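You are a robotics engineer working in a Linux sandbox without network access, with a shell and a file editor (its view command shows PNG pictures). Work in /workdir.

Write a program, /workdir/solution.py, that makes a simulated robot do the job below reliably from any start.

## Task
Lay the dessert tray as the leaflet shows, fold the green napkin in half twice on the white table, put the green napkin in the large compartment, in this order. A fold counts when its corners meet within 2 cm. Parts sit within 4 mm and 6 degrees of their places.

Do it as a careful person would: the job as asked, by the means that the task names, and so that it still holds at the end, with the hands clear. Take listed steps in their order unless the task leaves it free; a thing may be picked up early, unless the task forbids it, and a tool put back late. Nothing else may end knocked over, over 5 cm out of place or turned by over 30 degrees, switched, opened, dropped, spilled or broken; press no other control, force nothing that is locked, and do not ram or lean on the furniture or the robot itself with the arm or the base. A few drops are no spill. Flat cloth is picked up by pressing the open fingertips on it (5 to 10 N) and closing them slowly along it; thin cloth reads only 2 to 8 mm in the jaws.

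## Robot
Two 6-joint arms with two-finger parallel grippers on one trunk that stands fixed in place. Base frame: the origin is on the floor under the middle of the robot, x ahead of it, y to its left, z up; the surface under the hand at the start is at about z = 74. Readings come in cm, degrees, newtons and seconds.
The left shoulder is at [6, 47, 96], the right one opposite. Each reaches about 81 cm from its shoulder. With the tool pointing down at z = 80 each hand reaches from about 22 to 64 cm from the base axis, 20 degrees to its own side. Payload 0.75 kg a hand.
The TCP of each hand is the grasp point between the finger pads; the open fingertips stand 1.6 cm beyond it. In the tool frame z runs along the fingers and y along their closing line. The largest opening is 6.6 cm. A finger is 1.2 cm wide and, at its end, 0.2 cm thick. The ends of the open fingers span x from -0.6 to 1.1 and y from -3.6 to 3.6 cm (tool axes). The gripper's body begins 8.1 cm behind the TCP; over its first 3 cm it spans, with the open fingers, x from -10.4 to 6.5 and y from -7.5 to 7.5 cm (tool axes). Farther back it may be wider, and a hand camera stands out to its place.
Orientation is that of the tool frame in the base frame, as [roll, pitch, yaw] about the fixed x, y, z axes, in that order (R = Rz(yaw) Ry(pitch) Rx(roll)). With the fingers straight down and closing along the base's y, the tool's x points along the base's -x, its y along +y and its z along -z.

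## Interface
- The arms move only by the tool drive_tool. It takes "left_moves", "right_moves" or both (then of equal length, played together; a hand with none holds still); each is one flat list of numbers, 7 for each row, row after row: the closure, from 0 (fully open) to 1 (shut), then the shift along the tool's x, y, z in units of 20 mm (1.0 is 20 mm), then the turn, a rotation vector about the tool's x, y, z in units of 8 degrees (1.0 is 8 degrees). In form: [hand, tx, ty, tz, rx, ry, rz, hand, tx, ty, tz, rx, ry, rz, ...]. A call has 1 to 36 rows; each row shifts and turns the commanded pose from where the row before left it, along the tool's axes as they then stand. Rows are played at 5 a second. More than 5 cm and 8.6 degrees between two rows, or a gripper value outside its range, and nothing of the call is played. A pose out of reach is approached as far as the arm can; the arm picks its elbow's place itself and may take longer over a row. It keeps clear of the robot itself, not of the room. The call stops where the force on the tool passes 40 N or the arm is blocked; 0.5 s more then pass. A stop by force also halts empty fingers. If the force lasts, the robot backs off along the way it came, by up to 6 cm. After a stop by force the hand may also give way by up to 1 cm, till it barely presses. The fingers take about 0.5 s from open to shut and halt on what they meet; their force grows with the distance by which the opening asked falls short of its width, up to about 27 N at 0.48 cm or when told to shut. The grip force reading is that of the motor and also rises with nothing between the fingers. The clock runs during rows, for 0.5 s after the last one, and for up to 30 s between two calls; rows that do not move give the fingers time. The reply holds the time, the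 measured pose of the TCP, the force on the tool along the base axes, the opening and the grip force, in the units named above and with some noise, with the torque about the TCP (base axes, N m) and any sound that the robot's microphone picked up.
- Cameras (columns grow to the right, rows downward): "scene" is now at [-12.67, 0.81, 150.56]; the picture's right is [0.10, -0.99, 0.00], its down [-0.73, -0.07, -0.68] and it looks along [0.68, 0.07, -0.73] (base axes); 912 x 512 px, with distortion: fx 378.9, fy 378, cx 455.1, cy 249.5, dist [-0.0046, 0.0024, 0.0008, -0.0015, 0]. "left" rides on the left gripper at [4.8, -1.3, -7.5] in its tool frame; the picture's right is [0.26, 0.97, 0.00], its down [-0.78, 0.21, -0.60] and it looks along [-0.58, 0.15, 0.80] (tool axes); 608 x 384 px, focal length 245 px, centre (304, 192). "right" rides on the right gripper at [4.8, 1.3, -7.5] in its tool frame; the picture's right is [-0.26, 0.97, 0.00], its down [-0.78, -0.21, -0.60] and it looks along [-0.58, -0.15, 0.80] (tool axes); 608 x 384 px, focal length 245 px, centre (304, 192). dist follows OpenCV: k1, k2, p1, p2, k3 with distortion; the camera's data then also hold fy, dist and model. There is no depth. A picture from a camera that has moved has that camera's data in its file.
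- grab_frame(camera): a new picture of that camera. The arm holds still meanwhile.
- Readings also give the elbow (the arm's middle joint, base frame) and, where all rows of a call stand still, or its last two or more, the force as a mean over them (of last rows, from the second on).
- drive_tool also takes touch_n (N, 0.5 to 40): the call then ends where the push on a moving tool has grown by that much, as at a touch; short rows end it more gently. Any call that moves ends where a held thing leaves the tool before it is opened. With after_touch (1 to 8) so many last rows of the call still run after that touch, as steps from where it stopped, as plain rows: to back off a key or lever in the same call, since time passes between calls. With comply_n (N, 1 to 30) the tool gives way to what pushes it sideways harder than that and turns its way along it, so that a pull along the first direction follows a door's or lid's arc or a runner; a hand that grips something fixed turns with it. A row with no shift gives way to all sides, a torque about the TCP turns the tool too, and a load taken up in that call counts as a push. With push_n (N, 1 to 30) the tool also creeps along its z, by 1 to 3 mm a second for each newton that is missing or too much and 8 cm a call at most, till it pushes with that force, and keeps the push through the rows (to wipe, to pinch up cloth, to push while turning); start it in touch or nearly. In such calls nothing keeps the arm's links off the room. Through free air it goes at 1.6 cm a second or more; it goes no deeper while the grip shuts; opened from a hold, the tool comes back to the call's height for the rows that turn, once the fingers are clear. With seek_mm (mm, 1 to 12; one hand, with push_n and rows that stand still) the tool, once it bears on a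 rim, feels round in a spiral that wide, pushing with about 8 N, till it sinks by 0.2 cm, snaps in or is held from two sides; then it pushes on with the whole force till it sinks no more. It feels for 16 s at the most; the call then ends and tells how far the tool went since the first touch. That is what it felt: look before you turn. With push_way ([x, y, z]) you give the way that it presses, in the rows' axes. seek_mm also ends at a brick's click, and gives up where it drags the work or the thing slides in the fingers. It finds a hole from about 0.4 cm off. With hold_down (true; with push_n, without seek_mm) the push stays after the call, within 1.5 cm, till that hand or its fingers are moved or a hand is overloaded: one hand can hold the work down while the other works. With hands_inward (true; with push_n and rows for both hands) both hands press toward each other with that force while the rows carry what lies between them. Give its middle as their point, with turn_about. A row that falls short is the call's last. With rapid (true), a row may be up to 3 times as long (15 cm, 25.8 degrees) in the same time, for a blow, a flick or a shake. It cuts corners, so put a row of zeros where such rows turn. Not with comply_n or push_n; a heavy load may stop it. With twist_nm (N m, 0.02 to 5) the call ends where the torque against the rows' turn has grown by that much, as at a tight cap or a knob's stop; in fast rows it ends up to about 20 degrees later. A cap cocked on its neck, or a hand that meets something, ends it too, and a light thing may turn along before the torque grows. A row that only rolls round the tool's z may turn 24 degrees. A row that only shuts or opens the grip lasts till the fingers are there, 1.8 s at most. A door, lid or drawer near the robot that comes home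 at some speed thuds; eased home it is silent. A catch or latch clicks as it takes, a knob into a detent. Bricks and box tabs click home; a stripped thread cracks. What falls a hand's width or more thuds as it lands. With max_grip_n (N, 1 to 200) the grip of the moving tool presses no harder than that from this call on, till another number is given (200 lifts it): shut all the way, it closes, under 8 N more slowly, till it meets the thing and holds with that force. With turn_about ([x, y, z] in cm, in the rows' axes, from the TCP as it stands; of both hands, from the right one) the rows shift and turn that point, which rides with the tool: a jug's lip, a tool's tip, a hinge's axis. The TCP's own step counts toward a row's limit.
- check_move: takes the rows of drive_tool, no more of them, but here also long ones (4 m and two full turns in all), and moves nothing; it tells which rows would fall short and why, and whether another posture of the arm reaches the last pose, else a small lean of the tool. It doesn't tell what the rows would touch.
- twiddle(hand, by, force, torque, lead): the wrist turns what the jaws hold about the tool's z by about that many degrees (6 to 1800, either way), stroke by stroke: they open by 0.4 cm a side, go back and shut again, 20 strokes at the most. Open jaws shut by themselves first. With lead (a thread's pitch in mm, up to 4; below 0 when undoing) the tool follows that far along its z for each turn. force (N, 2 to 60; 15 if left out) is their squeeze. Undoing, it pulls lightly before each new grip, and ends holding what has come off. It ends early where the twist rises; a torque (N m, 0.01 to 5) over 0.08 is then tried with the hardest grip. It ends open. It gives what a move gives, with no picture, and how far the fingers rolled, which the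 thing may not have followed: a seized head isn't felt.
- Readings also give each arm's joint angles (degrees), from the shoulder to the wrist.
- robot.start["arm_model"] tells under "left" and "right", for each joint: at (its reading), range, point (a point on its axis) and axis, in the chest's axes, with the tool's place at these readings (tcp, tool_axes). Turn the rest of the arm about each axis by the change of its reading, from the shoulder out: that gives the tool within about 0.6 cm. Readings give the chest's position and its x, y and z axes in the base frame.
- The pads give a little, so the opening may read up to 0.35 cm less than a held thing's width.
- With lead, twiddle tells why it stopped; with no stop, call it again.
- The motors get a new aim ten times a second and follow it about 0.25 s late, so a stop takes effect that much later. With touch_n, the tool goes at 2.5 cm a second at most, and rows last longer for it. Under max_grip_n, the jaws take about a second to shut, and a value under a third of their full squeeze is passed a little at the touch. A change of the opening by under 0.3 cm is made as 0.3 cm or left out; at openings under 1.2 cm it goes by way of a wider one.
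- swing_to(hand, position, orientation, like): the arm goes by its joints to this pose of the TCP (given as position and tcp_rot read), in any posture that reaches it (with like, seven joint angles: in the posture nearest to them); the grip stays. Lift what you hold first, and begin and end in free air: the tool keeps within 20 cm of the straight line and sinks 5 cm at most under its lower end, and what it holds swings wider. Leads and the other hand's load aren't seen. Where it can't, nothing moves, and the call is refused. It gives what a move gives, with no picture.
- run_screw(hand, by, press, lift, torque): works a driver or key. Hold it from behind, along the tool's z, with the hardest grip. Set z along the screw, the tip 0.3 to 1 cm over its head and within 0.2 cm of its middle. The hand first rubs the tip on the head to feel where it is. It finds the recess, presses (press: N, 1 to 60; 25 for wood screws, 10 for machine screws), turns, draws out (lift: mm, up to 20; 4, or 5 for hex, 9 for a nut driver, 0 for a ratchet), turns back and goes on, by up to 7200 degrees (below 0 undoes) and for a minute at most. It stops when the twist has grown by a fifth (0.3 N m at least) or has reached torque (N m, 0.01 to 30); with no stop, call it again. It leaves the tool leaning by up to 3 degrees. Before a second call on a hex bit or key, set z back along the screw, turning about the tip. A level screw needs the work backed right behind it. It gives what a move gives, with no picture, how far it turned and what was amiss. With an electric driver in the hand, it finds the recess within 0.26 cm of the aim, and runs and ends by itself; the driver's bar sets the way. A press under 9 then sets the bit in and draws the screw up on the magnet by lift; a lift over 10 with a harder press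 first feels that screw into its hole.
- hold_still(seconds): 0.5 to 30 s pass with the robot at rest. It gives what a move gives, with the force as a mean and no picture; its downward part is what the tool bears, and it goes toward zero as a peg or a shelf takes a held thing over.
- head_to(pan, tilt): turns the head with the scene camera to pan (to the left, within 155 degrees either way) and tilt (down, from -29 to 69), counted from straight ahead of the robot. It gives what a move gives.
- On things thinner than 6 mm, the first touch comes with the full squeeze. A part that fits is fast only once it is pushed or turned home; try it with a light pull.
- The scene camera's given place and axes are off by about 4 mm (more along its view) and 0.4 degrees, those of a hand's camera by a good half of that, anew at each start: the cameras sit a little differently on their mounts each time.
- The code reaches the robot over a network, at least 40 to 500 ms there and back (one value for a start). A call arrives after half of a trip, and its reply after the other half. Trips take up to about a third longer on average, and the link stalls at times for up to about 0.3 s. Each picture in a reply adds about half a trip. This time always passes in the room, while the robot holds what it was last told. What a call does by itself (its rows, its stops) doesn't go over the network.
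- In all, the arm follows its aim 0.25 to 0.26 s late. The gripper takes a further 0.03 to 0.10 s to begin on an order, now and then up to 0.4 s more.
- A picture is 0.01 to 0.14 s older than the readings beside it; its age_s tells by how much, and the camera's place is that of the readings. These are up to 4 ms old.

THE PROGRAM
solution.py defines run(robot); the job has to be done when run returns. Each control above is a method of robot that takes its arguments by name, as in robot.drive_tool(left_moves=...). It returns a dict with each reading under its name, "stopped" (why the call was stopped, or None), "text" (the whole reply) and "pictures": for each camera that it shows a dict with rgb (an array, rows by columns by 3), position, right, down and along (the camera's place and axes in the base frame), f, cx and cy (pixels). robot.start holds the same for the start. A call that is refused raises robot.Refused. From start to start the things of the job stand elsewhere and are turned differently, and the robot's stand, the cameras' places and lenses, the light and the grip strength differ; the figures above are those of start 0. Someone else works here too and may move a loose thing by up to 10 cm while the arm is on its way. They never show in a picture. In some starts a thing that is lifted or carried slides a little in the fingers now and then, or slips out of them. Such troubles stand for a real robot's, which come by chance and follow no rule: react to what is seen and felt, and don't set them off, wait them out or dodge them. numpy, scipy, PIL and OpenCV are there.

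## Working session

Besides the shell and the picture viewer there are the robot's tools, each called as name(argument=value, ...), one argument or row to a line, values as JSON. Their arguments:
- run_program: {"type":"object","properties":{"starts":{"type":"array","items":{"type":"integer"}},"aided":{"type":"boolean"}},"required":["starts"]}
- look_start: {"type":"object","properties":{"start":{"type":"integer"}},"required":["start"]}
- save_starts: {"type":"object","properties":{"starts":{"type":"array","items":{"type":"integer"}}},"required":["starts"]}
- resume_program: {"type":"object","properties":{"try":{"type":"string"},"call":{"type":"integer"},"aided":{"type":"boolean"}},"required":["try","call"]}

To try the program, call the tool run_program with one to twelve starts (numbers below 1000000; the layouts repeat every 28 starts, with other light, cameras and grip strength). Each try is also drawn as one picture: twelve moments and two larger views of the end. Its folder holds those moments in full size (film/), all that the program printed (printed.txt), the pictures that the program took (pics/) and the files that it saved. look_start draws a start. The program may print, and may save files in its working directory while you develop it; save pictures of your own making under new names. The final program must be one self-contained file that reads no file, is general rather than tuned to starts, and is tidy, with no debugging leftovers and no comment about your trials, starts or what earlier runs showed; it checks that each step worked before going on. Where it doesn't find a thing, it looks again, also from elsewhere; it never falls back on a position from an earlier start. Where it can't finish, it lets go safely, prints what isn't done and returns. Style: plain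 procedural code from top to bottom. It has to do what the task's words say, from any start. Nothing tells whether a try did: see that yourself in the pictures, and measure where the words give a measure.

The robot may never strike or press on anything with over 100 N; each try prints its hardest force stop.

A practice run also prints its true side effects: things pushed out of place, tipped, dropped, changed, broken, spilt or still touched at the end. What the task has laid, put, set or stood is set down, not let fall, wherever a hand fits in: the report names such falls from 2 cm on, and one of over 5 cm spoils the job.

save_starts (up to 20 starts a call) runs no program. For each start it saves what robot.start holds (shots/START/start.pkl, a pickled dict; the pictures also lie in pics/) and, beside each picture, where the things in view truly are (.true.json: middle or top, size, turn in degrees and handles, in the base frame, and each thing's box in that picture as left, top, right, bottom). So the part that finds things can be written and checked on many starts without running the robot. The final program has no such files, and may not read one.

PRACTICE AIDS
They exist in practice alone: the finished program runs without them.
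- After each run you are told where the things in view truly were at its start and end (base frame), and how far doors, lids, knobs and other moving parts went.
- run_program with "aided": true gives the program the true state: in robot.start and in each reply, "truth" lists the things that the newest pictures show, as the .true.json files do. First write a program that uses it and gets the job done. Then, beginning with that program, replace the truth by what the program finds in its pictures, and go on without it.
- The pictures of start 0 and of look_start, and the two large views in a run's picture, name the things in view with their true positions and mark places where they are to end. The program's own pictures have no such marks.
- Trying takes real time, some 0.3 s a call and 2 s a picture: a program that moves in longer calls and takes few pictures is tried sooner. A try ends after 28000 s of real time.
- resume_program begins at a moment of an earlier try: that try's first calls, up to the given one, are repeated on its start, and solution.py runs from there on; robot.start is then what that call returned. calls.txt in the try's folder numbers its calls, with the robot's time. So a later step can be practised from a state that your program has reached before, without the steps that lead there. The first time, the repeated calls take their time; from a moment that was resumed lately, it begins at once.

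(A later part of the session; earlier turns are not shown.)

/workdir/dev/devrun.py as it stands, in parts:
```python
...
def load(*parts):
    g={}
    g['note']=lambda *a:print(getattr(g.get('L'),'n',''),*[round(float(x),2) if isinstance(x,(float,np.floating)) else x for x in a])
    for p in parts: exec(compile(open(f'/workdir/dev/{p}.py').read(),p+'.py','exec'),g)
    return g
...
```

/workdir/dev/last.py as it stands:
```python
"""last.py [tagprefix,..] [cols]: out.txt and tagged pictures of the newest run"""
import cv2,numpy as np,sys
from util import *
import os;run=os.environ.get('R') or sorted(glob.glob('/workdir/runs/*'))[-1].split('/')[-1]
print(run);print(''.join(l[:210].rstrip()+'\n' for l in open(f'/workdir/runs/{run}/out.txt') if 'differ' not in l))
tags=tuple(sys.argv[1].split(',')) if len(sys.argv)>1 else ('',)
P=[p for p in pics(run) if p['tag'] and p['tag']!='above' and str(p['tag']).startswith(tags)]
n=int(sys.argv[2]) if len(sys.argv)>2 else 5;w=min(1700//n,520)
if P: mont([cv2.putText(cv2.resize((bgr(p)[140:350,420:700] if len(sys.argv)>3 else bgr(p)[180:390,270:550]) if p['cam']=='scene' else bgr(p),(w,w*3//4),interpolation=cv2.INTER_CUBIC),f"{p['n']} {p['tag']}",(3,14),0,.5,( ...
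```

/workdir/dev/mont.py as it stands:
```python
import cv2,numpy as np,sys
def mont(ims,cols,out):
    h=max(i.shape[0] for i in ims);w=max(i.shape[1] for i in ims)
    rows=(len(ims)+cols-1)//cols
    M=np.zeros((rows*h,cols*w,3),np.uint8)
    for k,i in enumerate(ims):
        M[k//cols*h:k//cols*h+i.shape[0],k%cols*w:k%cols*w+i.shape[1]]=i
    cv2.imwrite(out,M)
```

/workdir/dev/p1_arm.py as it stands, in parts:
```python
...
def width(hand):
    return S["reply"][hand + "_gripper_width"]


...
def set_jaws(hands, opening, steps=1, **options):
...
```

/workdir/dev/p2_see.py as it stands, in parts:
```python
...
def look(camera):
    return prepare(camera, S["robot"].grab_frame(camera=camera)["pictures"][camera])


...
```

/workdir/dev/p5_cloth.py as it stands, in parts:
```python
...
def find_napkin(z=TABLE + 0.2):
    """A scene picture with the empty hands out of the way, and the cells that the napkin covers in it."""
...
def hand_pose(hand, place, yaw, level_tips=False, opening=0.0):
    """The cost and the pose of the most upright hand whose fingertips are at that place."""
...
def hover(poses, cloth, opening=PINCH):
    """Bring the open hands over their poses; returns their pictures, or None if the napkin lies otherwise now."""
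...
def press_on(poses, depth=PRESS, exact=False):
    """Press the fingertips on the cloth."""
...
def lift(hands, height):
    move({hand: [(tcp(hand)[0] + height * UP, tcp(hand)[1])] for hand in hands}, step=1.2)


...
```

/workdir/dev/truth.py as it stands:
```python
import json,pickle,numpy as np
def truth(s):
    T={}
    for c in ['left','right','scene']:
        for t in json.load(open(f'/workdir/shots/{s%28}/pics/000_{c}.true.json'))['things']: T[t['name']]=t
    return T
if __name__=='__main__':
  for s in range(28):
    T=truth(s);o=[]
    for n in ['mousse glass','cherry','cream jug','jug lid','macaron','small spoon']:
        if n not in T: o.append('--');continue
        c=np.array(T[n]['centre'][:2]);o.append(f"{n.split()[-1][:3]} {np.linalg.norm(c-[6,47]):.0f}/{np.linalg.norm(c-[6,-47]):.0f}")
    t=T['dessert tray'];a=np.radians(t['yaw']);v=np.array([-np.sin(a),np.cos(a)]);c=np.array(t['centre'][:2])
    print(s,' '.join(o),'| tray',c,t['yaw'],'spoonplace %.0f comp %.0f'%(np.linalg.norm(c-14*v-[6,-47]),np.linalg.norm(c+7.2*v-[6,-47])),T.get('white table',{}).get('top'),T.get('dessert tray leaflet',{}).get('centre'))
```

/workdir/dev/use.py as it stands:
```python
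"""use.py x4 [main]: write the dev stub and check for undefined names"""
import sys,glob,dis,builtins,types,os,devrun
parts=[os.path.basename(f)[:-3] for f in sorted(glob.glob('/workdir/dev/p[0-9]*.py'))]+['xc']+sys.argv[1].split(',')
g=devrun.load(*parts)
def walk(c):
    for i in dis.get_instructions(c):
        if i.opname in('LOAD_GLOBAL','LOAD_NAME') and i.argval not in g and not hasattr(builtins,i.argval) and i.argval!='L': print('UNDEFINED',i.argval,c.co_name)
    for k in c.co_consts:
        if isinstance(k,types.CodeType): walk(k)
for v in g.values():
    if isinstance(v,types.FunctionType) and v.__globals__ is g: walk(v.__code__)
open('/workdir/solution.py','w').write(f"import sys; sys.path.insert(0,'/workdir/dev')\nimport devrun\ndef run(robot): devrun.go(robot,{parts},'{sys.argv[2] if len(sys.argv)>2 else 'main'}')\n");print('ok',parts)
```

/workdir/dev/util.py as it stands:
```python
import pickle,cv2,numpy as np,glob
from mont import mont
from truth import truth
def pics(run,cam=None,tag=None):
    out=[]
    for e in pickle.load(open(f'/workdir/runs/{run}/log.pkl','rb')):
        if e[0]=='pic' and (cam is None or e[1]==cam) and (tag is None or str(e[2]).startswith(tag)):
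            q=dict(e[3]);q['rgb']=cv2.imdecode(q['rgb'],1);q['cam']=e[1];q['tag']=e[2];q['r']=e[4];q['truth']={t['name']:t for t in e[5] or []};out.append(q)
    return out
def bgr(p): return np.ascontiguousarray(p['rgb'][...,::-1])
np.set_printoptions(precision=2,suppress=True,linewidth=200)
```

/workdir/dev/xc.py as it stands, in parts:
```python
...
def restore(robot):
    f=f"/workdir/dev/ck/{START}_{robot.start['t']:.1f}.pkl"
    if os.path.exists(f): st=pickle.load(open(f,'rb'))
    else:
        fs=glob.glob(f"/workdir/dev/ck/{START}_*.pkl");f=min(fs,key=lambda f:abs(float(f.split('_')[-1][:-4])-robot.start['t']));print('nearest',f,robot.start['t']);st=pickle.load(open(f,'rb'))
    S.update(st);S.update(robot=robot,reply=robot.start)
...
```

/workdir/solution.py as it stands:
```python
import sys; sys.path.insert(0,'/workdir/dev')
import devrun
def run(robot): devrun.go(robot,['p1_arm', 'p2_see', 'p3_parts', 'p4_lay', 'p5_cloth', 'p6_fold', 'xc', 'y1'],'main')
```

resume_program(
  try="030_start0",
  call=89,
  aided=true,
)

```text
start 0: the program ran to its end; ended at 400 s after 63 calls; force stops 0; side effects: none; picture: runs/047_start0/film.png
truly, at the start (base frame, cm): dessert tray middle [49.9, -26.4, 75.0], turned -95.0 degrees; mousse glass middle [43.3, 8.3, 77.2], turned 62.0 degrees; cherry middle [34.7, 3.6, 75.0], turned -52.0 degrees; cream jug middle [46.9, -6.0, 76.5], turned -125.0 degrees; jug lid middle [55.7, -5.9, 75.3], turned -72.0 degrees; macaron middle [55.5, 1.4, 75.0], turned -144.0 degrees; small spoon middle [28.4, 12.0, 74.5], turned 133.0 degrees; green napkin middle [46.1, 29.7, 76.3], its own corners [[51.5, 28.7, 74.1], [48.9, 20.3, 74.1], [41.5, 24.0, 74.1], [47.7, 41.0, 74.1]], 21% lying open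; white table top [52.5, 10.0, 74.0], turned -90.0 degrees; large compartment top [57.1, -27.1, 74.5], turned -95.0 degrees; dessert tray leaflet middle [71.9, 15.4, 87.3], turned -86.0 degrees
truly, at the end (base frame, cm): dessert tray middle [49.9, -26.4, 75.0], turned -95.0 degrees; mousse glass middle [60.5, 80.9, 77.2], turned 132.0 degrees; cherry middle [47.5, 82.1, 75.0], turned 45.0 degrees; cream jug middle [41.4, -26.3, 77.5], turned -143.0 degrees; jug lid middle [36.8, -16.5, 75.9], turned -68.0 degrees; macaron middle [42.3, 82.2, 75.0], turned -58.0 degrees; small spoon middle [36.8, 79.2, 74.5], turned -120.0 degrees; green napkin middle [40.2, 3.1, 74.7], its own corners [[41.1, -6.0, 74.1], [51.5, -2.8, 74.1], [48.8, -6.3, 74.1], [48.5, -1.0, 74.4]], 31% lying open; white table top [52.5, 10.0, 74.0], turned -90.0 degrees; large compartment top [57.1, -27.1, 74.5], turned -95.0 degrees
```

resume_program(
  try="012_start4",
  call=464,
  aided=true,
)

```text
start 4: the program ran to its end; ended at 901 s after 158 calls; force stops 0; side effects: none; picture: runs/048_start4/film.png
truly, at the start (base frame, cm): dessert tray middle [52.4, -30.1, 75.0], turned 178.0 degrees; mousse glass middle [46.7, 3.4, 77.2], turned 30.0 degrees; cherry middle [56.5, 7.9, 75.0], turned -48.0 degrees; cream jug middle [63.8, -3.2, 76.5], turned -75.0 degrees; jug lid middle [65.8, 10.7, 75.3], turned -36.0 degrees; macaron middle [37.2, 9.6, 75.0], turned 84.0 degrees; small spoon middle [38.9, -1.7, 74.5], turned -95.0 degrees; green napkin middle [58.4, 29.5, 76.5], its own corners [[62.8, 28.7, 74.0], [59.6, 20.1, 74.7], [55.7, 26.5, 78.6], [56.0, 42.4, 74.1]], 18% lying open; white table top [62.5, 10.0, 74.0], turned -90.0 degrees; large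 compartment top [52.1, -37.4, 74.5], turned 178.0 degrees
truly, at the end (base frame, cm): dessert tray middle [51.8, -24.4, 75.0], turned -153.0 degrees; mousse glass middle [54.1, -13.7, 77.8], turned 29.0 degrees; cherry middle [54.0, -13.8, 81.1], turned 13.0 degrees; cream jug middle [47.6, -17.1, 77.1], turned -151.0 degrees; jug lid middle [47.6, -17.1, 80.1], turned 25.0 degrees; macaron middle [41.4, -20.3, 75.6], turned 22.0 degrees; small spoon middle [44.9, -11.1, 75.1], turned -153.0 degrees; green napkin middle [58.4, 29.5, 76.5], its own corners [[62.8, 28.7, 74.0], [59.6, 20.1, 74.7], [55.7, 26.5, 78.6], [56.0, 42.4, 74.1]], 18% lying open; white table top [62.5, 10.0, 74.0], turned -90.0 degrees; large compartment top [55.1, -30.9, 74.5], turned -153.0 degrees
nished("the tray could not be slid to where it is needed")
Unfinished: the tray could not be slid to where it is needed
```

```bash
cd /workdir/dev; cut -c1-200 ../runs/048_start4/out.txt | head -50; R=047_start0 python last.py pin,str,sq,sta 4
```

```text
from log 465 633.2 633.2
1 ## parts t 633.2 ass 1,-0 rry 1,-0 jug 1,0 y-1 lid 1,0 ron 1,1 oon 1,1 y-1
1 TRAY [ 52.92 -29.64 178.61] goal [ 55.17 -29.64 178.61]
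4 matches 17 0 [-0.1   0.18 -0.  ]
17 TRAY [  54.73  -29.58 -180.29] goal [ 55.17 -29.64 178.61]
17 TRAY [  54.73  -29.58 -180.29] goal [ 47.8  -36.59 -92.  ]
20 matches 17 0 [-0.24  0.19 -0.  ]
  SHORT 29 main>slide_tray>set_jaws>drive right hand : row 1 (row 1: the arm can't take that pose from this posture; short by 0.0 cm and 3.0 degrees)
32 TRAY [  52.22  -36.67 -115.69] goal [ 47.8  -36.59 -92.  ]
35 matches 40 36 [-0.18 -0.09 -0.01]
48 TRAY [ 47.91 -38.5  -98.45] goal [ 47.8  -36.59 -92.  ]
49 ## parts t 718.1 ass 0,0 rry 1,0 jug 0,2 y1 lid 0,1 ron -0,2 oon 0,0 y0
49 TRAY [ 47.91 -38.5  -98.45] goal [ 55.17 -29.64 178.61]
52 matches 16 0 [-0.14 -0.01 -0.  ]
67 TRAY [  52.23  -24.26 -149.19] goal [ 55.17 -29.64 178.61]
70 matches 17 0 [-0.23  0.08 -0.  ]
82 TRAY [  52.23  -24.26 -149.19] goal [ 55.17 -29.64 178.61]
85 matches 17 0 [-0.17 -0.16 -0.  ]
97 TRAY [  52.23  -24.26 -149.19] goal [ 55.17 -29.64 178.61]
100 matches 18 0 [-0.04 -0.19 -0.  ]
112 TRAY [  52.23  -24.26 -149.19] goal [ 55.17 -29.64 178.61]
115 matches 18 0 [-0.01 -0.36 -0.  ]
127 TRAY [  52.36  -24.22 -151.2 ] goal [ 55.17 -29.64 178.61]
130 matches 17 0 [ 0.04 -0.15  0.  ]
143 TRAY [  52.36  -24.22 -151.2 ] goal [ 55.17 -29.64 178.61]
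146 matches 16 0 [ 0.19 -0.3   0.  ]
Traceback (most recent call last):
  File "/workdir/dev/devrun.py", line 34, in go
    try: g[main](L)
         ~~~~~~~^^^
  File "y1.py", line 6, in main
    slide_tray(unturned);slide_tray(S["berth"], 3.0);snapshot('laid');slide_tray(unturned, 8.0);slide_tray(home, 3.5);snapshot('laid')
                                                                      ~~~~~~~~~~^^^^^^^^^^^^^^^
  File "p4_lay.py", line 567, in slide_tray
    raise Unfinished("the tray could not be slid to where it is needed")
Unfinished: the tray could not be slid to where it is needed
real 362
047_start0
0 [ 45.73 -28.37 -95.  ]
1 STATE 278.6 [] 0.79 [([32.0, -12.0], 93), ([56.0, -8.0], 149), ([57.0, 22.0], 68), ([28.0, 19.0], 98)]
1 STRIPE 31.39 0.67 [16.5  11.25 16.5  13.5 ] 97.69
1 FOLD [45.56  5.21] 28.41 98.01 55.26 -5.75 [True, True]
16 press left lean 8 f 9.1 [ 0.23  0.46 -0.09]
16 press right lean 16 f 6.3 [ 0.01 -0.19 -0.2 ]
18 EVEN left [ 0.49 -0.51] excess -0.62 w 0.21
19 EVEN right [-3.15 -0.5 ] excess -3.55 w 0.18
41 press left lean 8 f 17.8 [ 0.1  0.3 -0.1]
41 press right lean 16 f 12.3 [ 0.16 -0.23 -0.18]
43 EVEN left [-0.34  1.25] excess 0.31 w 0.33
44 EVEN right [-1.93  2.21] excess 0.38 w 0.18
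50 ## strip t 363.5 open 0.49 R [10.4  3.8  0. ] L [0.4 3.5 0.2] [0 1 3 2]
51 STRIP [10.25 14.25 11.5 ] [1.9 7.7 8.  7.5 7.6 8.1 8.2 8.  7.8 8.1 7.9 8.2 7.5 7.5 7.3]
51 False
59 ## square t 386.0 open 0.31 gap 10.88 K [47.5 -4.  74.2] [[-6.4, -2.0, -0.1], [4.0, 1.2, -0.1], [1.3, -2.3, -0.1], [1.0, 3.0, 0.2]] real 282
63 SQUARE [40.25  3.12] [20.5  17.75] 0.0 0.85
63 False
real 295
```

View /workdir/dev/a.png

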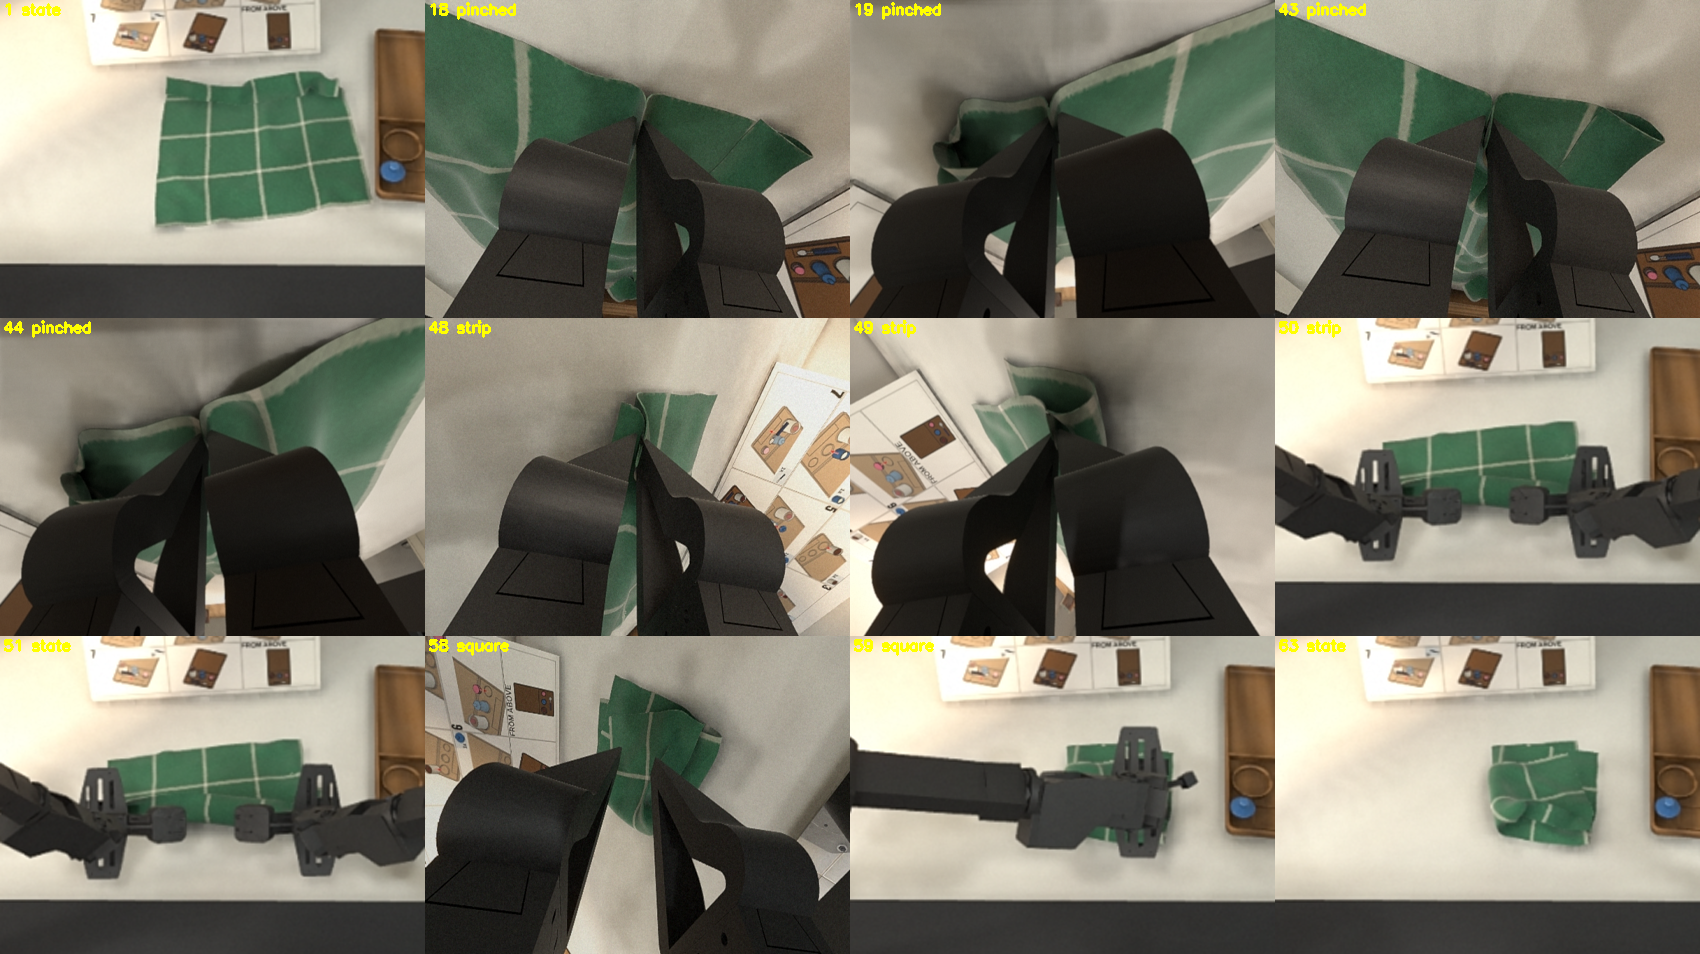

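```bash
cd /workdir/dev; cat > lg2.py <<'EOF'
import pickle,sys,numpy as np
np.set_printoptions(precision=1,suppress=True,linewidth=200)
run,a,b=sys.argv[1],int(sys.argv[2]),int(sys.argv[3]);h=sys.argv[4] if len(sys.argv)>4 else 'right'
for e in pickle.load(open(f'/workdir/runs/{run}/log.pkl','rb')):
    if e[0]!='pic' and a<=e[4]<=b and 'settle' not in e[2][-14:]:
        r=e[3];print(e[4],'>'.join(e[2].split('>')[:-1])[-28:],np.array(r[h+'_position']),np.array(r[h+'_tcp_rot']).round(0),'f',np.array(r[h+'_force']).round(0),'w',r[h+'_gripper_width'],'j7',r[h+'_joint angles'][-1] if h+'_joint angles' in r else '',r['stopped'] or '')
EOF
python lg2.py 048_start4 20 31; python lg2.py 048_start4 52 80
cat > x17.py <<'EOF'
def main(robot):
    restore(robot);pic,cloth=find_napkin()
    for k,(o,x,dy) in enumerate([(3.2,36,0),(3.8,37,1),(4.4,36.5,2),(3.8,38,0.5),(3.2,37.3,1.5)]):
        poses={h:hand_pose(h,np.array([x,4+SIDE[h]*(13-dy),TABLE]),-90*SIDE[h]+8,True,OPENING)[1] for h in SIDE}
        for h in SIDE: S['closure'][h]=1-o/OPENING
        if k==0: hover(poses,cloth,o)
        press_on(poses,0.55);set_jaws(SIDE,0,4);w=[width(h) for h in SIDE];lift(SIDE,6);L.tag='s%s'%o;look('left');look('right')
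        note(o,w,[width(h) for h in SIDE]);lift(SIDE,-4.5);set_jaws(SIDE,o,2);lift(SIDE,2);look('scene')
EOF
python use.py x17
```

```text
21 slide_tray>move>follow [ 43.1 -33.3  77.9] [-178.   -1.   87.] f [3. 1. 6.] w 2.78 j7 110.3 
26 slide_tray>grip>set_jaws [ 43.2 -33.4  76.7] [-178.   -0.   88.] f [6. 2. 8.] w 0.47 j7 110.7 
27 main>slide_tray>grip [ 43.2 -33.4  76.7] [-178.   -0.   88.] f [5. 2. 9.] w 0.47 j7 110.7 
28 slide_tray>move>follow [ 49.4 -48.3  76.6] [178.  -2. 174.] f [-16.   2.   3.] w 0.99 j7 1.8 
29 main>slide_tray>set_jaws [ 49.4 -48.3  76.6] [178.  -2. 172.] f [-5. -1. -1.] w 2.83 j7 2.8 
30 withdraw>move>follow [ 49.4 -48.3  84.8] [178.  -3. 173.] f [-2.  0. -8.] w 2.83 j7 2.6 
31 park>move>follow [ 26.2 -66.3 100. ] [177.   1. 179.] f [ 0. -0. -9.] w 2.83 j7 -45.2 
53 slide_tray>move>follow [ 48.5 -50.2  78. ] [178.  -2. 170.] f [4. 0. 5.] w 2.76 j7 3.3 
60 slide_tray>grip>set_jaws [ 48.5 -50.4  76.7] [179.  -2. 170.] f [ 0. -1.  3.] w 0.47 j7 4.1 
61 main>slide_tray>grip [ 48.5 -50.4  76.7] [179.  -2. 170.] f [ 1. -1.  3.] w 0.47 j7 4.2 
62 slide_tray>move>follow [ 43.1 -34.8  76.8] [-178.   -1.   95.] f [-14.  -8.   8.] w 1.22 j7 101.1 
63 slide_tray>move>follow [ 43.6 -33.3  76.8] [-177.   -1.   89.] f [-11.  -7.   5.] w 1.25 j7 108.5 
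64 main>slide_tray>set_jaws [ 43.6 -33.2  76.7] [-177.   -1.   87.] f [-12.  -5.   3.] w 2.83 j7 110.5 
65 withdraw>move>follow [ 43.5 -33.   85.5] [-177.   -1.   87.] f [-2. -0. -8.] w 2.83 j7 111.2 
66 park>move>follow [ 26.3 -66.5 100.3] [177.   0. 179.] f [-8.  6. -6.] w 2.83 j7 -45.2 
68 travel>move>follow [ 43.8 -33.4  82.7] [-178.   -2.  119.] f [ 0. -2.  5.] w 2.83 j7 78.3 
69 main>slide_tray>set_jaws [ 43.8 -33.4  82.7] [-178.   -2.  119.] f [ 0. -1.  5.] w 2.83 j7 78.3 
71 slide_tray>move>follow [ 43.8 -33.1  77.9] [-179.   -2.  118.] f [4. 1. 5.] w 2.83 j7 78.8 
76 slide_tray>grip>set_jaws [ 43.9 -33.4  76.7] [-178.   -2.  119.] f [ 2.  0. 12.] w 0.47 j7 79.1 
77 main>slide_tray>grip [ 43.9 -33.4  76.7] [-178.   -2.  119.] f [ 3.  0. 12.] w 0.47 j7 79.0 
78 slide_tray>move>follow [ 43.5 -33.1  76.7] [-178.   -1.   89.] f [-18.  -5.   7.] w 1.2 j7 108.3 
79 main>slide_tray>set_jaws [ 43.6 -33.2  76.8] [-178.   -1.   87.] f [-10.  -3.   4.] w 2.78 j7 110.4 
80 withdraw>move>follow [ 43.6 -33.2  85.5] [-178.   -1.   86.] f [-2. -1. -9.] w 2.78 j7 111.4 
ok ['p1_arm', 'p2_see', 'p3_parts', 'p4_lay', 'p5_cloth', 'p6_fold', 'xc', 'x17']
```

resume_program(
  try="030_start0",
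  call=89,
  aided=true,
)

```text
start 0: the program ran to its end; ended at 393 s after 58 calls; force stops 0; side effects: dt napkin is still touched; picture: runs/049_start0/film.png
truly, at the start (base frame, cm): dessert tray middle [49.9, -26.4, 75.0], turned -95.0 degrees; mousse glass middle [43.3, 8.3, 77.2], turned 62.0 degrees; cherry middle [34.7, 3.6, 75.0], turned -52.0 degrees; cream jug middle [46.9, -6.0, 76.5], turned -125.0 degrees; jug lid middle [55.7, -5.9, 75.3], turned -72.0 degrees; macaron middle [55.5, 1.4, 75.0], turned -144.0 degrees; small spoon middle [28.4, 12.0, 74.5], turned 133.0 degrees; green napkin middle [46.1, 29.7, 76.3], its own corners [[51.5, 28.7, 74.1], [48.9, 20.3, 74.1], [41.5, 24.0, 74.1], [47.7, 41.0, 74.1]], 21% lying open; white table top [52.5, 10.0, 74.0], turned -90.0 degrees; large compartment top [57.1, -27.1, 74.5], turned -95.0 degrees; dessert tray leaflet middle [71.9, 15.4, 87.3], turned -86.0 degrees
truly, at the end (base frame, cm): dessert tray middle [49.9, -26.4, 75.0], turned -95.0 degrees; cream jug middle [41.4, -26.3, 77.5], turned -143.0 degrees; jug lid middle [36.8, -16.5, 75.9], turned -68.0 degrees; macaron middle [42.3, 82.2, 75.0], turned -58.0 degrees; small spoon middle [36.8, 79.2, 74.5], turned -120.0 degrees; green napkin middle [42.2, 3.9, 74.6], its own corners [[36.4, -12.6, 74.7], [43.6, -9.7, 74.8], [49.3, 21.0, 74.2], [31.5, 12.9, 74.1]], 49% lying open; white table top [52.5, 10.0, 74.0], turned -90.0 degrees; dessert tray leaflet middle [71.9, 15.4, 87.3], turned -86.0 degrees
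```

```bash
cd /workdir/dev; python last.py s3,s4 6
```

```text
049_start0
6 press left lean 0 f 8.4 [ 0.16  0.1  -0.07]
6 press right lean 0 f 10.0 [ 0.12 -0.15 -0.24]
10 3.2 [0.0, 0.15] [0.0, 0.15]
17 press left lean 0 f 6.7 [ 0.29  0.17 -0.1 ]
17 press right lean 10 f 6.0 [ 0.26 -0.19 -0.23]
21 3.8 [0.21, 0.24] [0.21, 0.24]
29 press left lean 0 f 10.2 [ 0.28  0.33 -0.08]
29 press right lean 10 f 5.5 [ 0.39 -0.18 -0.21]
33 4.4 [0.21, 0.21] [0.21, 0.21]
39 press left lean 0 f 8.8 [ 0.02  0.11 -0.04]
39 press right lean 10 f 6.9 [ 0.07 -0.14 -0.18]
43 3.8 [0.66, 0.24] [0.18, 0.21]
50 press left lean 0 f 6.3 [ 0.3   0.2  -0.08]
50 press right lean 10 f 6.0 [ 0.35 -0.37 -0.26]
54 3.2 [0.78, 0.63] [0.21, 0.21]
real 455
```

View /workdir/dev/a.png

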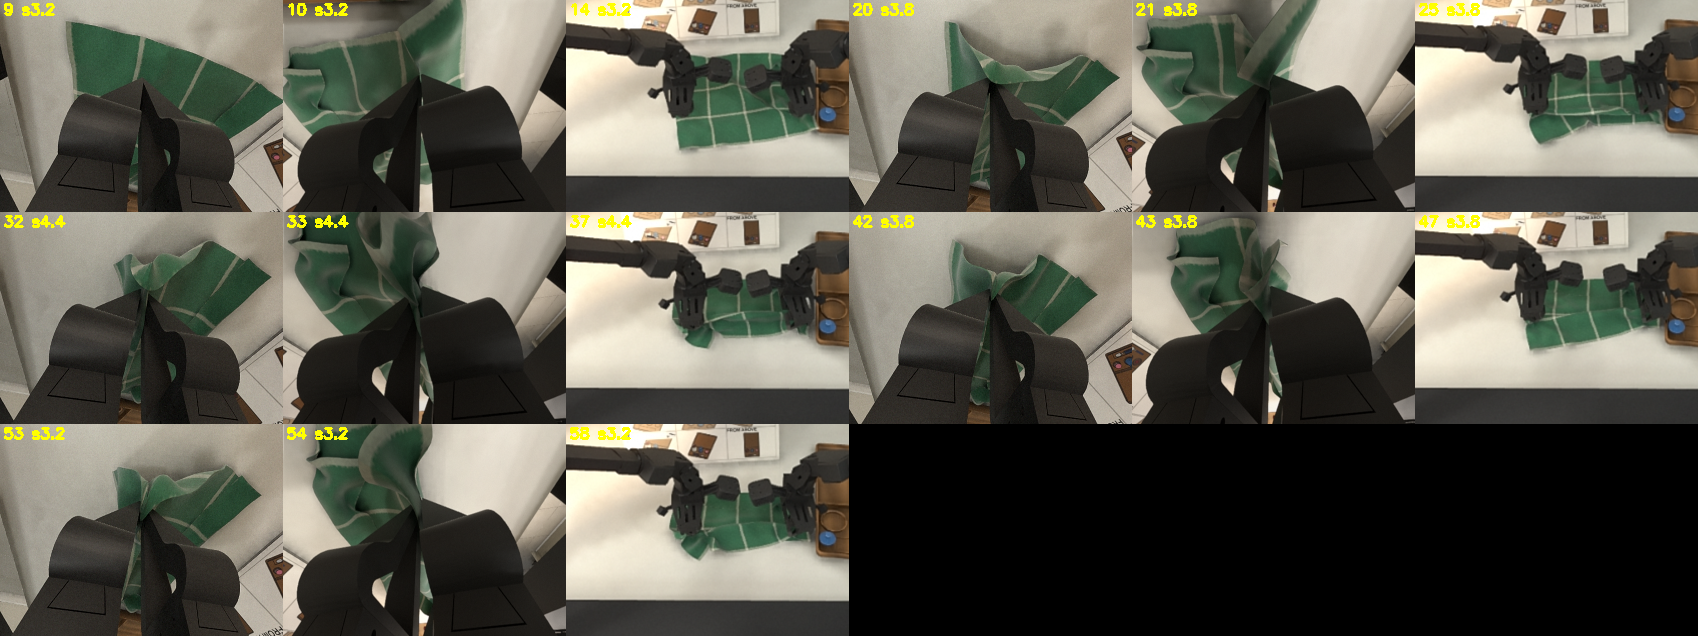

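```bash
cd /workdir/dev; grep -h -E "^[0-9]+ (aim|press|shut|fheld|fhang|fdown|GAPS)" ../runs/030_start{3,12,23}/out.txt | awk '/aim/{f=1} f' | grep -E -A9 "aim right" | cut -c1-170 | head -50; grep -H "fhang" ../runs/0[23]*/out.txt | cut -c9-130 | head -30; python - <<'EOF'
from util import *
P=pics('047_start0');Q=pics('049_start0')
g=lambda P,n:[p for p in P if p['n']==n][0]
c=lambda p,x,y:cv2.resize(bgr(p)[y:y+150,x:x+220],None,fx=3.5,fy=3.5,interpolation=cv2.INTER_CUBIC)
mont([c(g(P,49),150,30),c(g(P,19),80,80),c(g(Q,32),200,40),c(g(P,18),200,70)],2,'a.png')
EOF
```

```text
131 aim right [47.42 -5.84 74.19] -0.0
131 aim left [49.47 23.28 74.07] -0.0
150 press right lean 24 f 5.8 [-0.06 -0.11 -0.08]
150 press left lean 8 f 5.2 [0.16 0.26 0.17]
151 shut right 1.08 [-0.04 -0.12 -0.09]
151 shut left 0.19 [0.23 0.42 0.15]
153 fheld  along [-7.  13.3 11.4 -3. ] aside [ 17.1  16.5 -16.  -14.2] z [0.1 0.3 1.2 0.4] 0.19 1.05 29.49
155 fhang  along [ 0.6 -0.8  0.7  3.9] aside [-16.5 -16.5  16.3  15.4] z [2.3 3.3 4.9 4.2] 0.19 1.05 29.94
157 fdown  along [14.7 13.7 11.6 14.3] aside [-16.6 -15.8  16.9  16.1] z [0.1 0.1 0.1 1.4] 0.19 1.05 29.91
162 GAPS fold1 [ 1.4 32.7  3.  32.7 33.6 31.8]
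167 aim right [35.23  4.83 74.3 ] -0.09
167 aim left [46.29  4.56 74.07] 0.0
177 press right lean 39 f 5.7 [ 0.18 -0.04 -0.08]
177 press left lean 8 f 7.0 [ 0.14 -0.2   0.15]
178 shut right 0.19 [ 0.33 -0.02 -0.09]
178 shut left 0.89 [ 0.18 -0.2   0.16]
180 fheld  along [-14.9 -14.8  13.9  13. ] aside [-9.1 -6.9 -4.7 -7.2] z [0.1 0.1 0.1 1.4] 0.24 0.19 10.69
182 fhang  along [-1.9  0.   1.8  2.4] aside [-8.6 -5.7 -0.3 -3.6] z [2.2 1.5 2.7 3.8] 0.24 0.19 10.95
184 fdown  along [11.8 13.6 12.7 12. ] aside [-10.3  -6.8  -0.6  -4.5] z [0.1 0.2 0.4 1.5] 0.24 0.19 11.17
189 GAPS fold2 [4.1 6.2 4.  6.2 9.8 3.1]
--
128 aim right [44.93 -5.85 74.13] 0.25
128 aim left [44.5  23.28 74.  ] -0.0
141 press right lean 16 f 6.4 [ 0.17 -0.28 -0.09]
141 press left lean 0 f 12.0 [-0.13  0.07  0.06]
142 shut right 0.18 [ 0.23 -0.35 -0.13]
142 shut left 0.68 [-0.09  0.12  0.07]
144 fheld  along [-6.8 10.3 14.2 -4.6] aside [ 16.7  16.3 -14.7 -15.8] z [0.2 2.  0.1 0.2] 0.2 0.18 29.59
146 fhang  along [3.3 0.5 0.3 2.2] aside [-16.3 -16.9  14.4  16.4] z [1.4 5.1 2.4 2.8] 0.2 0.18 29.65
148 fdown  along [17.2 13.7 14.6 15. ] aside [-16.3 -17.6  14.9  17. ] z [0.4 0.1 0.1 0.1] 0.2 0.18 29.93
153 GAPS fold1 [ 3.7 32.5  2.1 33.4 31.3 34.6]
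158 aim right [37.11  4.13 74.35] -0.03
158 aim left [48.14  4.88 74.13] 0.0
167 press right lean 48 f 6.0 [ 0.16  0.4  -0.1 ]
167 press left lean 16 f 6.7 [ 0.21 -0.11  0.1 ]
168 shut right 0.62 [ 0.35  0.61 -0.07]
168 shut left 0.18 [ 0.29 -0.38  0.11]
170 fheld  along [-14.9 -17.6  13.9  14.8] aside [-9.  -4.1 -6.8 -7.6] z [0.4 0.1 0.1 0.1] 0.18 0.18 11.07
172 fhang  along [-2.8 -6.   4.6  0.2] aside [-7.   6.6  4.  -5.4] z [2.6 0.1 0.1 1.9] 0.18 0.15 10.68
174 fdown  along [11.9 11.9 20.  13.9] aside [-8.8  8.4  6.6 -6.5] z [0.1 0.  0.1 0.1] 0.18 0.18 10.44
179 GAPS fold2 [17.2  8.2 14.3  3.2 17.3 14.9]
--
144 aim right [43.16 -5.85 74.13] -0.25
144 aim left [42.91 23.52 74.  ] -0.0
151 press right lean 16 f 6.3 [ 0.02  0.04 -0.26]
151 press left lean 0 f 8.5 [0.08 0.15 0.03]
152 shut right 0.36 [ 0.07 -0.05 -0.28]
152 shut left 0.18 [0.35 0.38 0.01]
154 fheld  along [-6.  -9.8 13.1 14.1] aside [ 16.  -16.1 -17.3  16.3] z [0.6 0.4 0.1 0.1] 0.18 0.18 29.65
156 fhang  along [3.7 1.9 1.6 0.7] aside [-16.9  15.6  17.4 -16. ] z [3.4 0.6 3.6 2.5] 0.18 0.18 29.51
020_start10/out.txt:85 fhang open 0.25 top 96.0 [[49.4, 5.9, 74.1], [53.9, -14.9, 95.4], [49.9, 12.0, 78.2], [53.7, 25.2, 
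020_start10/out.txt:104 fhang open 0.12 top 95.2 [[57.2, -1.1, 91.4], [46.4, -18.7, 74.1], [52.7, -5.1, 79.6], [44.8, -13.
020_start13/out.txt:92 fhang open 0.19 top 94.5 [[55.0, -14.7, 88.0], [60.9, -4.2, 74.1], [56.1, 24.9, 78.9], [53.6, 16.5,
020_start13/out.txt:111 fhang open 0.16 top 94.9 [[48.4, -22.9, 77.1], [56.9, -1.4, 80.5], [53.4, 2.2, 79.9], [46.5, -17.7
020_start19/out.txt:115 fhang open 0.11 top 94.4 [[56.8, 20.8, 78.1], [53.9, 20.1, 78.0], [51.5, -12.6, 79.6], [55.5, -12.
020_start19/out.txt:134 fhang open 0.13 top 94.7 [[51.6, -0.6, 78.6], [44.6, -10.4, 74.1], [48.5, -16.3, 74.1], [56.4, -1.
020_start27/out.txt:92 fhang open 0.14 top 95.0 [[51.8, -7.4, 86.6], [59.8, -7.4, 74.1], [58.3, 20.8, 81.9], [53.8, 12.7, 
020_start27/out.txt:112 fhang open 0.14 top 94.6 [[43.0, -21.0, 82.6], [54.2, -3.5, 79.1], [57.2, -0.5, 78.8], [49.7, -10.
020_start3/out.txt:92 fhang open 0.12 top 94.9 [[53.2, -12.9, 78.6], [57.6, -13.4, 79.3], [58.5, 19.7, 78.8], [54.8, 19.5,
022_start3/out.txt:12 fhang open 0.08 top 93.2 [[56.8, -4.3, 77.1], [58.9, -4.8, 77.1], [54.5, -0.1, 78.8], [55.3, -3.0, 7
030_start0/out.txt:106 fhang  along [-0.   1.3  2.3  0.5] aside [-16.6 -17.   15.8  15.9] z [2.8 3.  3.1 2.4] 0.21 0.24 29
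030_start0/out.txt:132 fhang  along [-0.3 -2.   1.5  0.3] aside [-6.7 -6.1 -7.  -6.2] z [2.5 2.6 3.6 2.5] 0.21 0.18 11.08
030_start12/out.txt:146 fhang  along [3.3 0.5 0.3 2.2] aside [-16.3 -16.9  14.4  16.4] z [1.4 5.1 2.4 2.8] 0.2 0.18 29.65
030_start12/out.txt:172 fhang  along [-2.8 -6.   4.6  0.2] aside [-7.   6.6  4.  -5.4] z [2.6 0.1 0.1 1.9] 0.18 0.15 10.68
030_start23/out.txt:156 fhang  along [3.7 1.9 1.6 0.7] aside [-16.9  15.6  17.4 -16. ] z [3.4 0.6 3.6 2.5] 0.18 0.18 29.51
030_start23/out.txt:186 fhang  along [-1.5  2.2  3.2 -4.1] aside [-6.  -4.2  3.6  1. ] z [2.6 2.7 0.1 0.1] 0.22 0.22 11.26
030_start3/out.txt:155 fhang  along [ 0.6 -0.8  0.7  3.9] aside [-16.5 -16.5  16.3  15.4] z [2.3 3.3 4.9 4.2] 0.19 1.05 29
030_start3/out.txt:182 fhang  along [-1.9  0.   1.8  2.4] aside [-8.6 -5.7 -0.3 -3.6] z [2.2 1.5 2.7 3.8] 0.24 0.19 10.95
032_start0/out.txt:21 fhang  along [0.1 3.1 2.5 0.5] aside [-16.5 -17.2  15.6  15.8] z [2.6 3.5 3.2 2.6] 0.21 0.18 29.54
```

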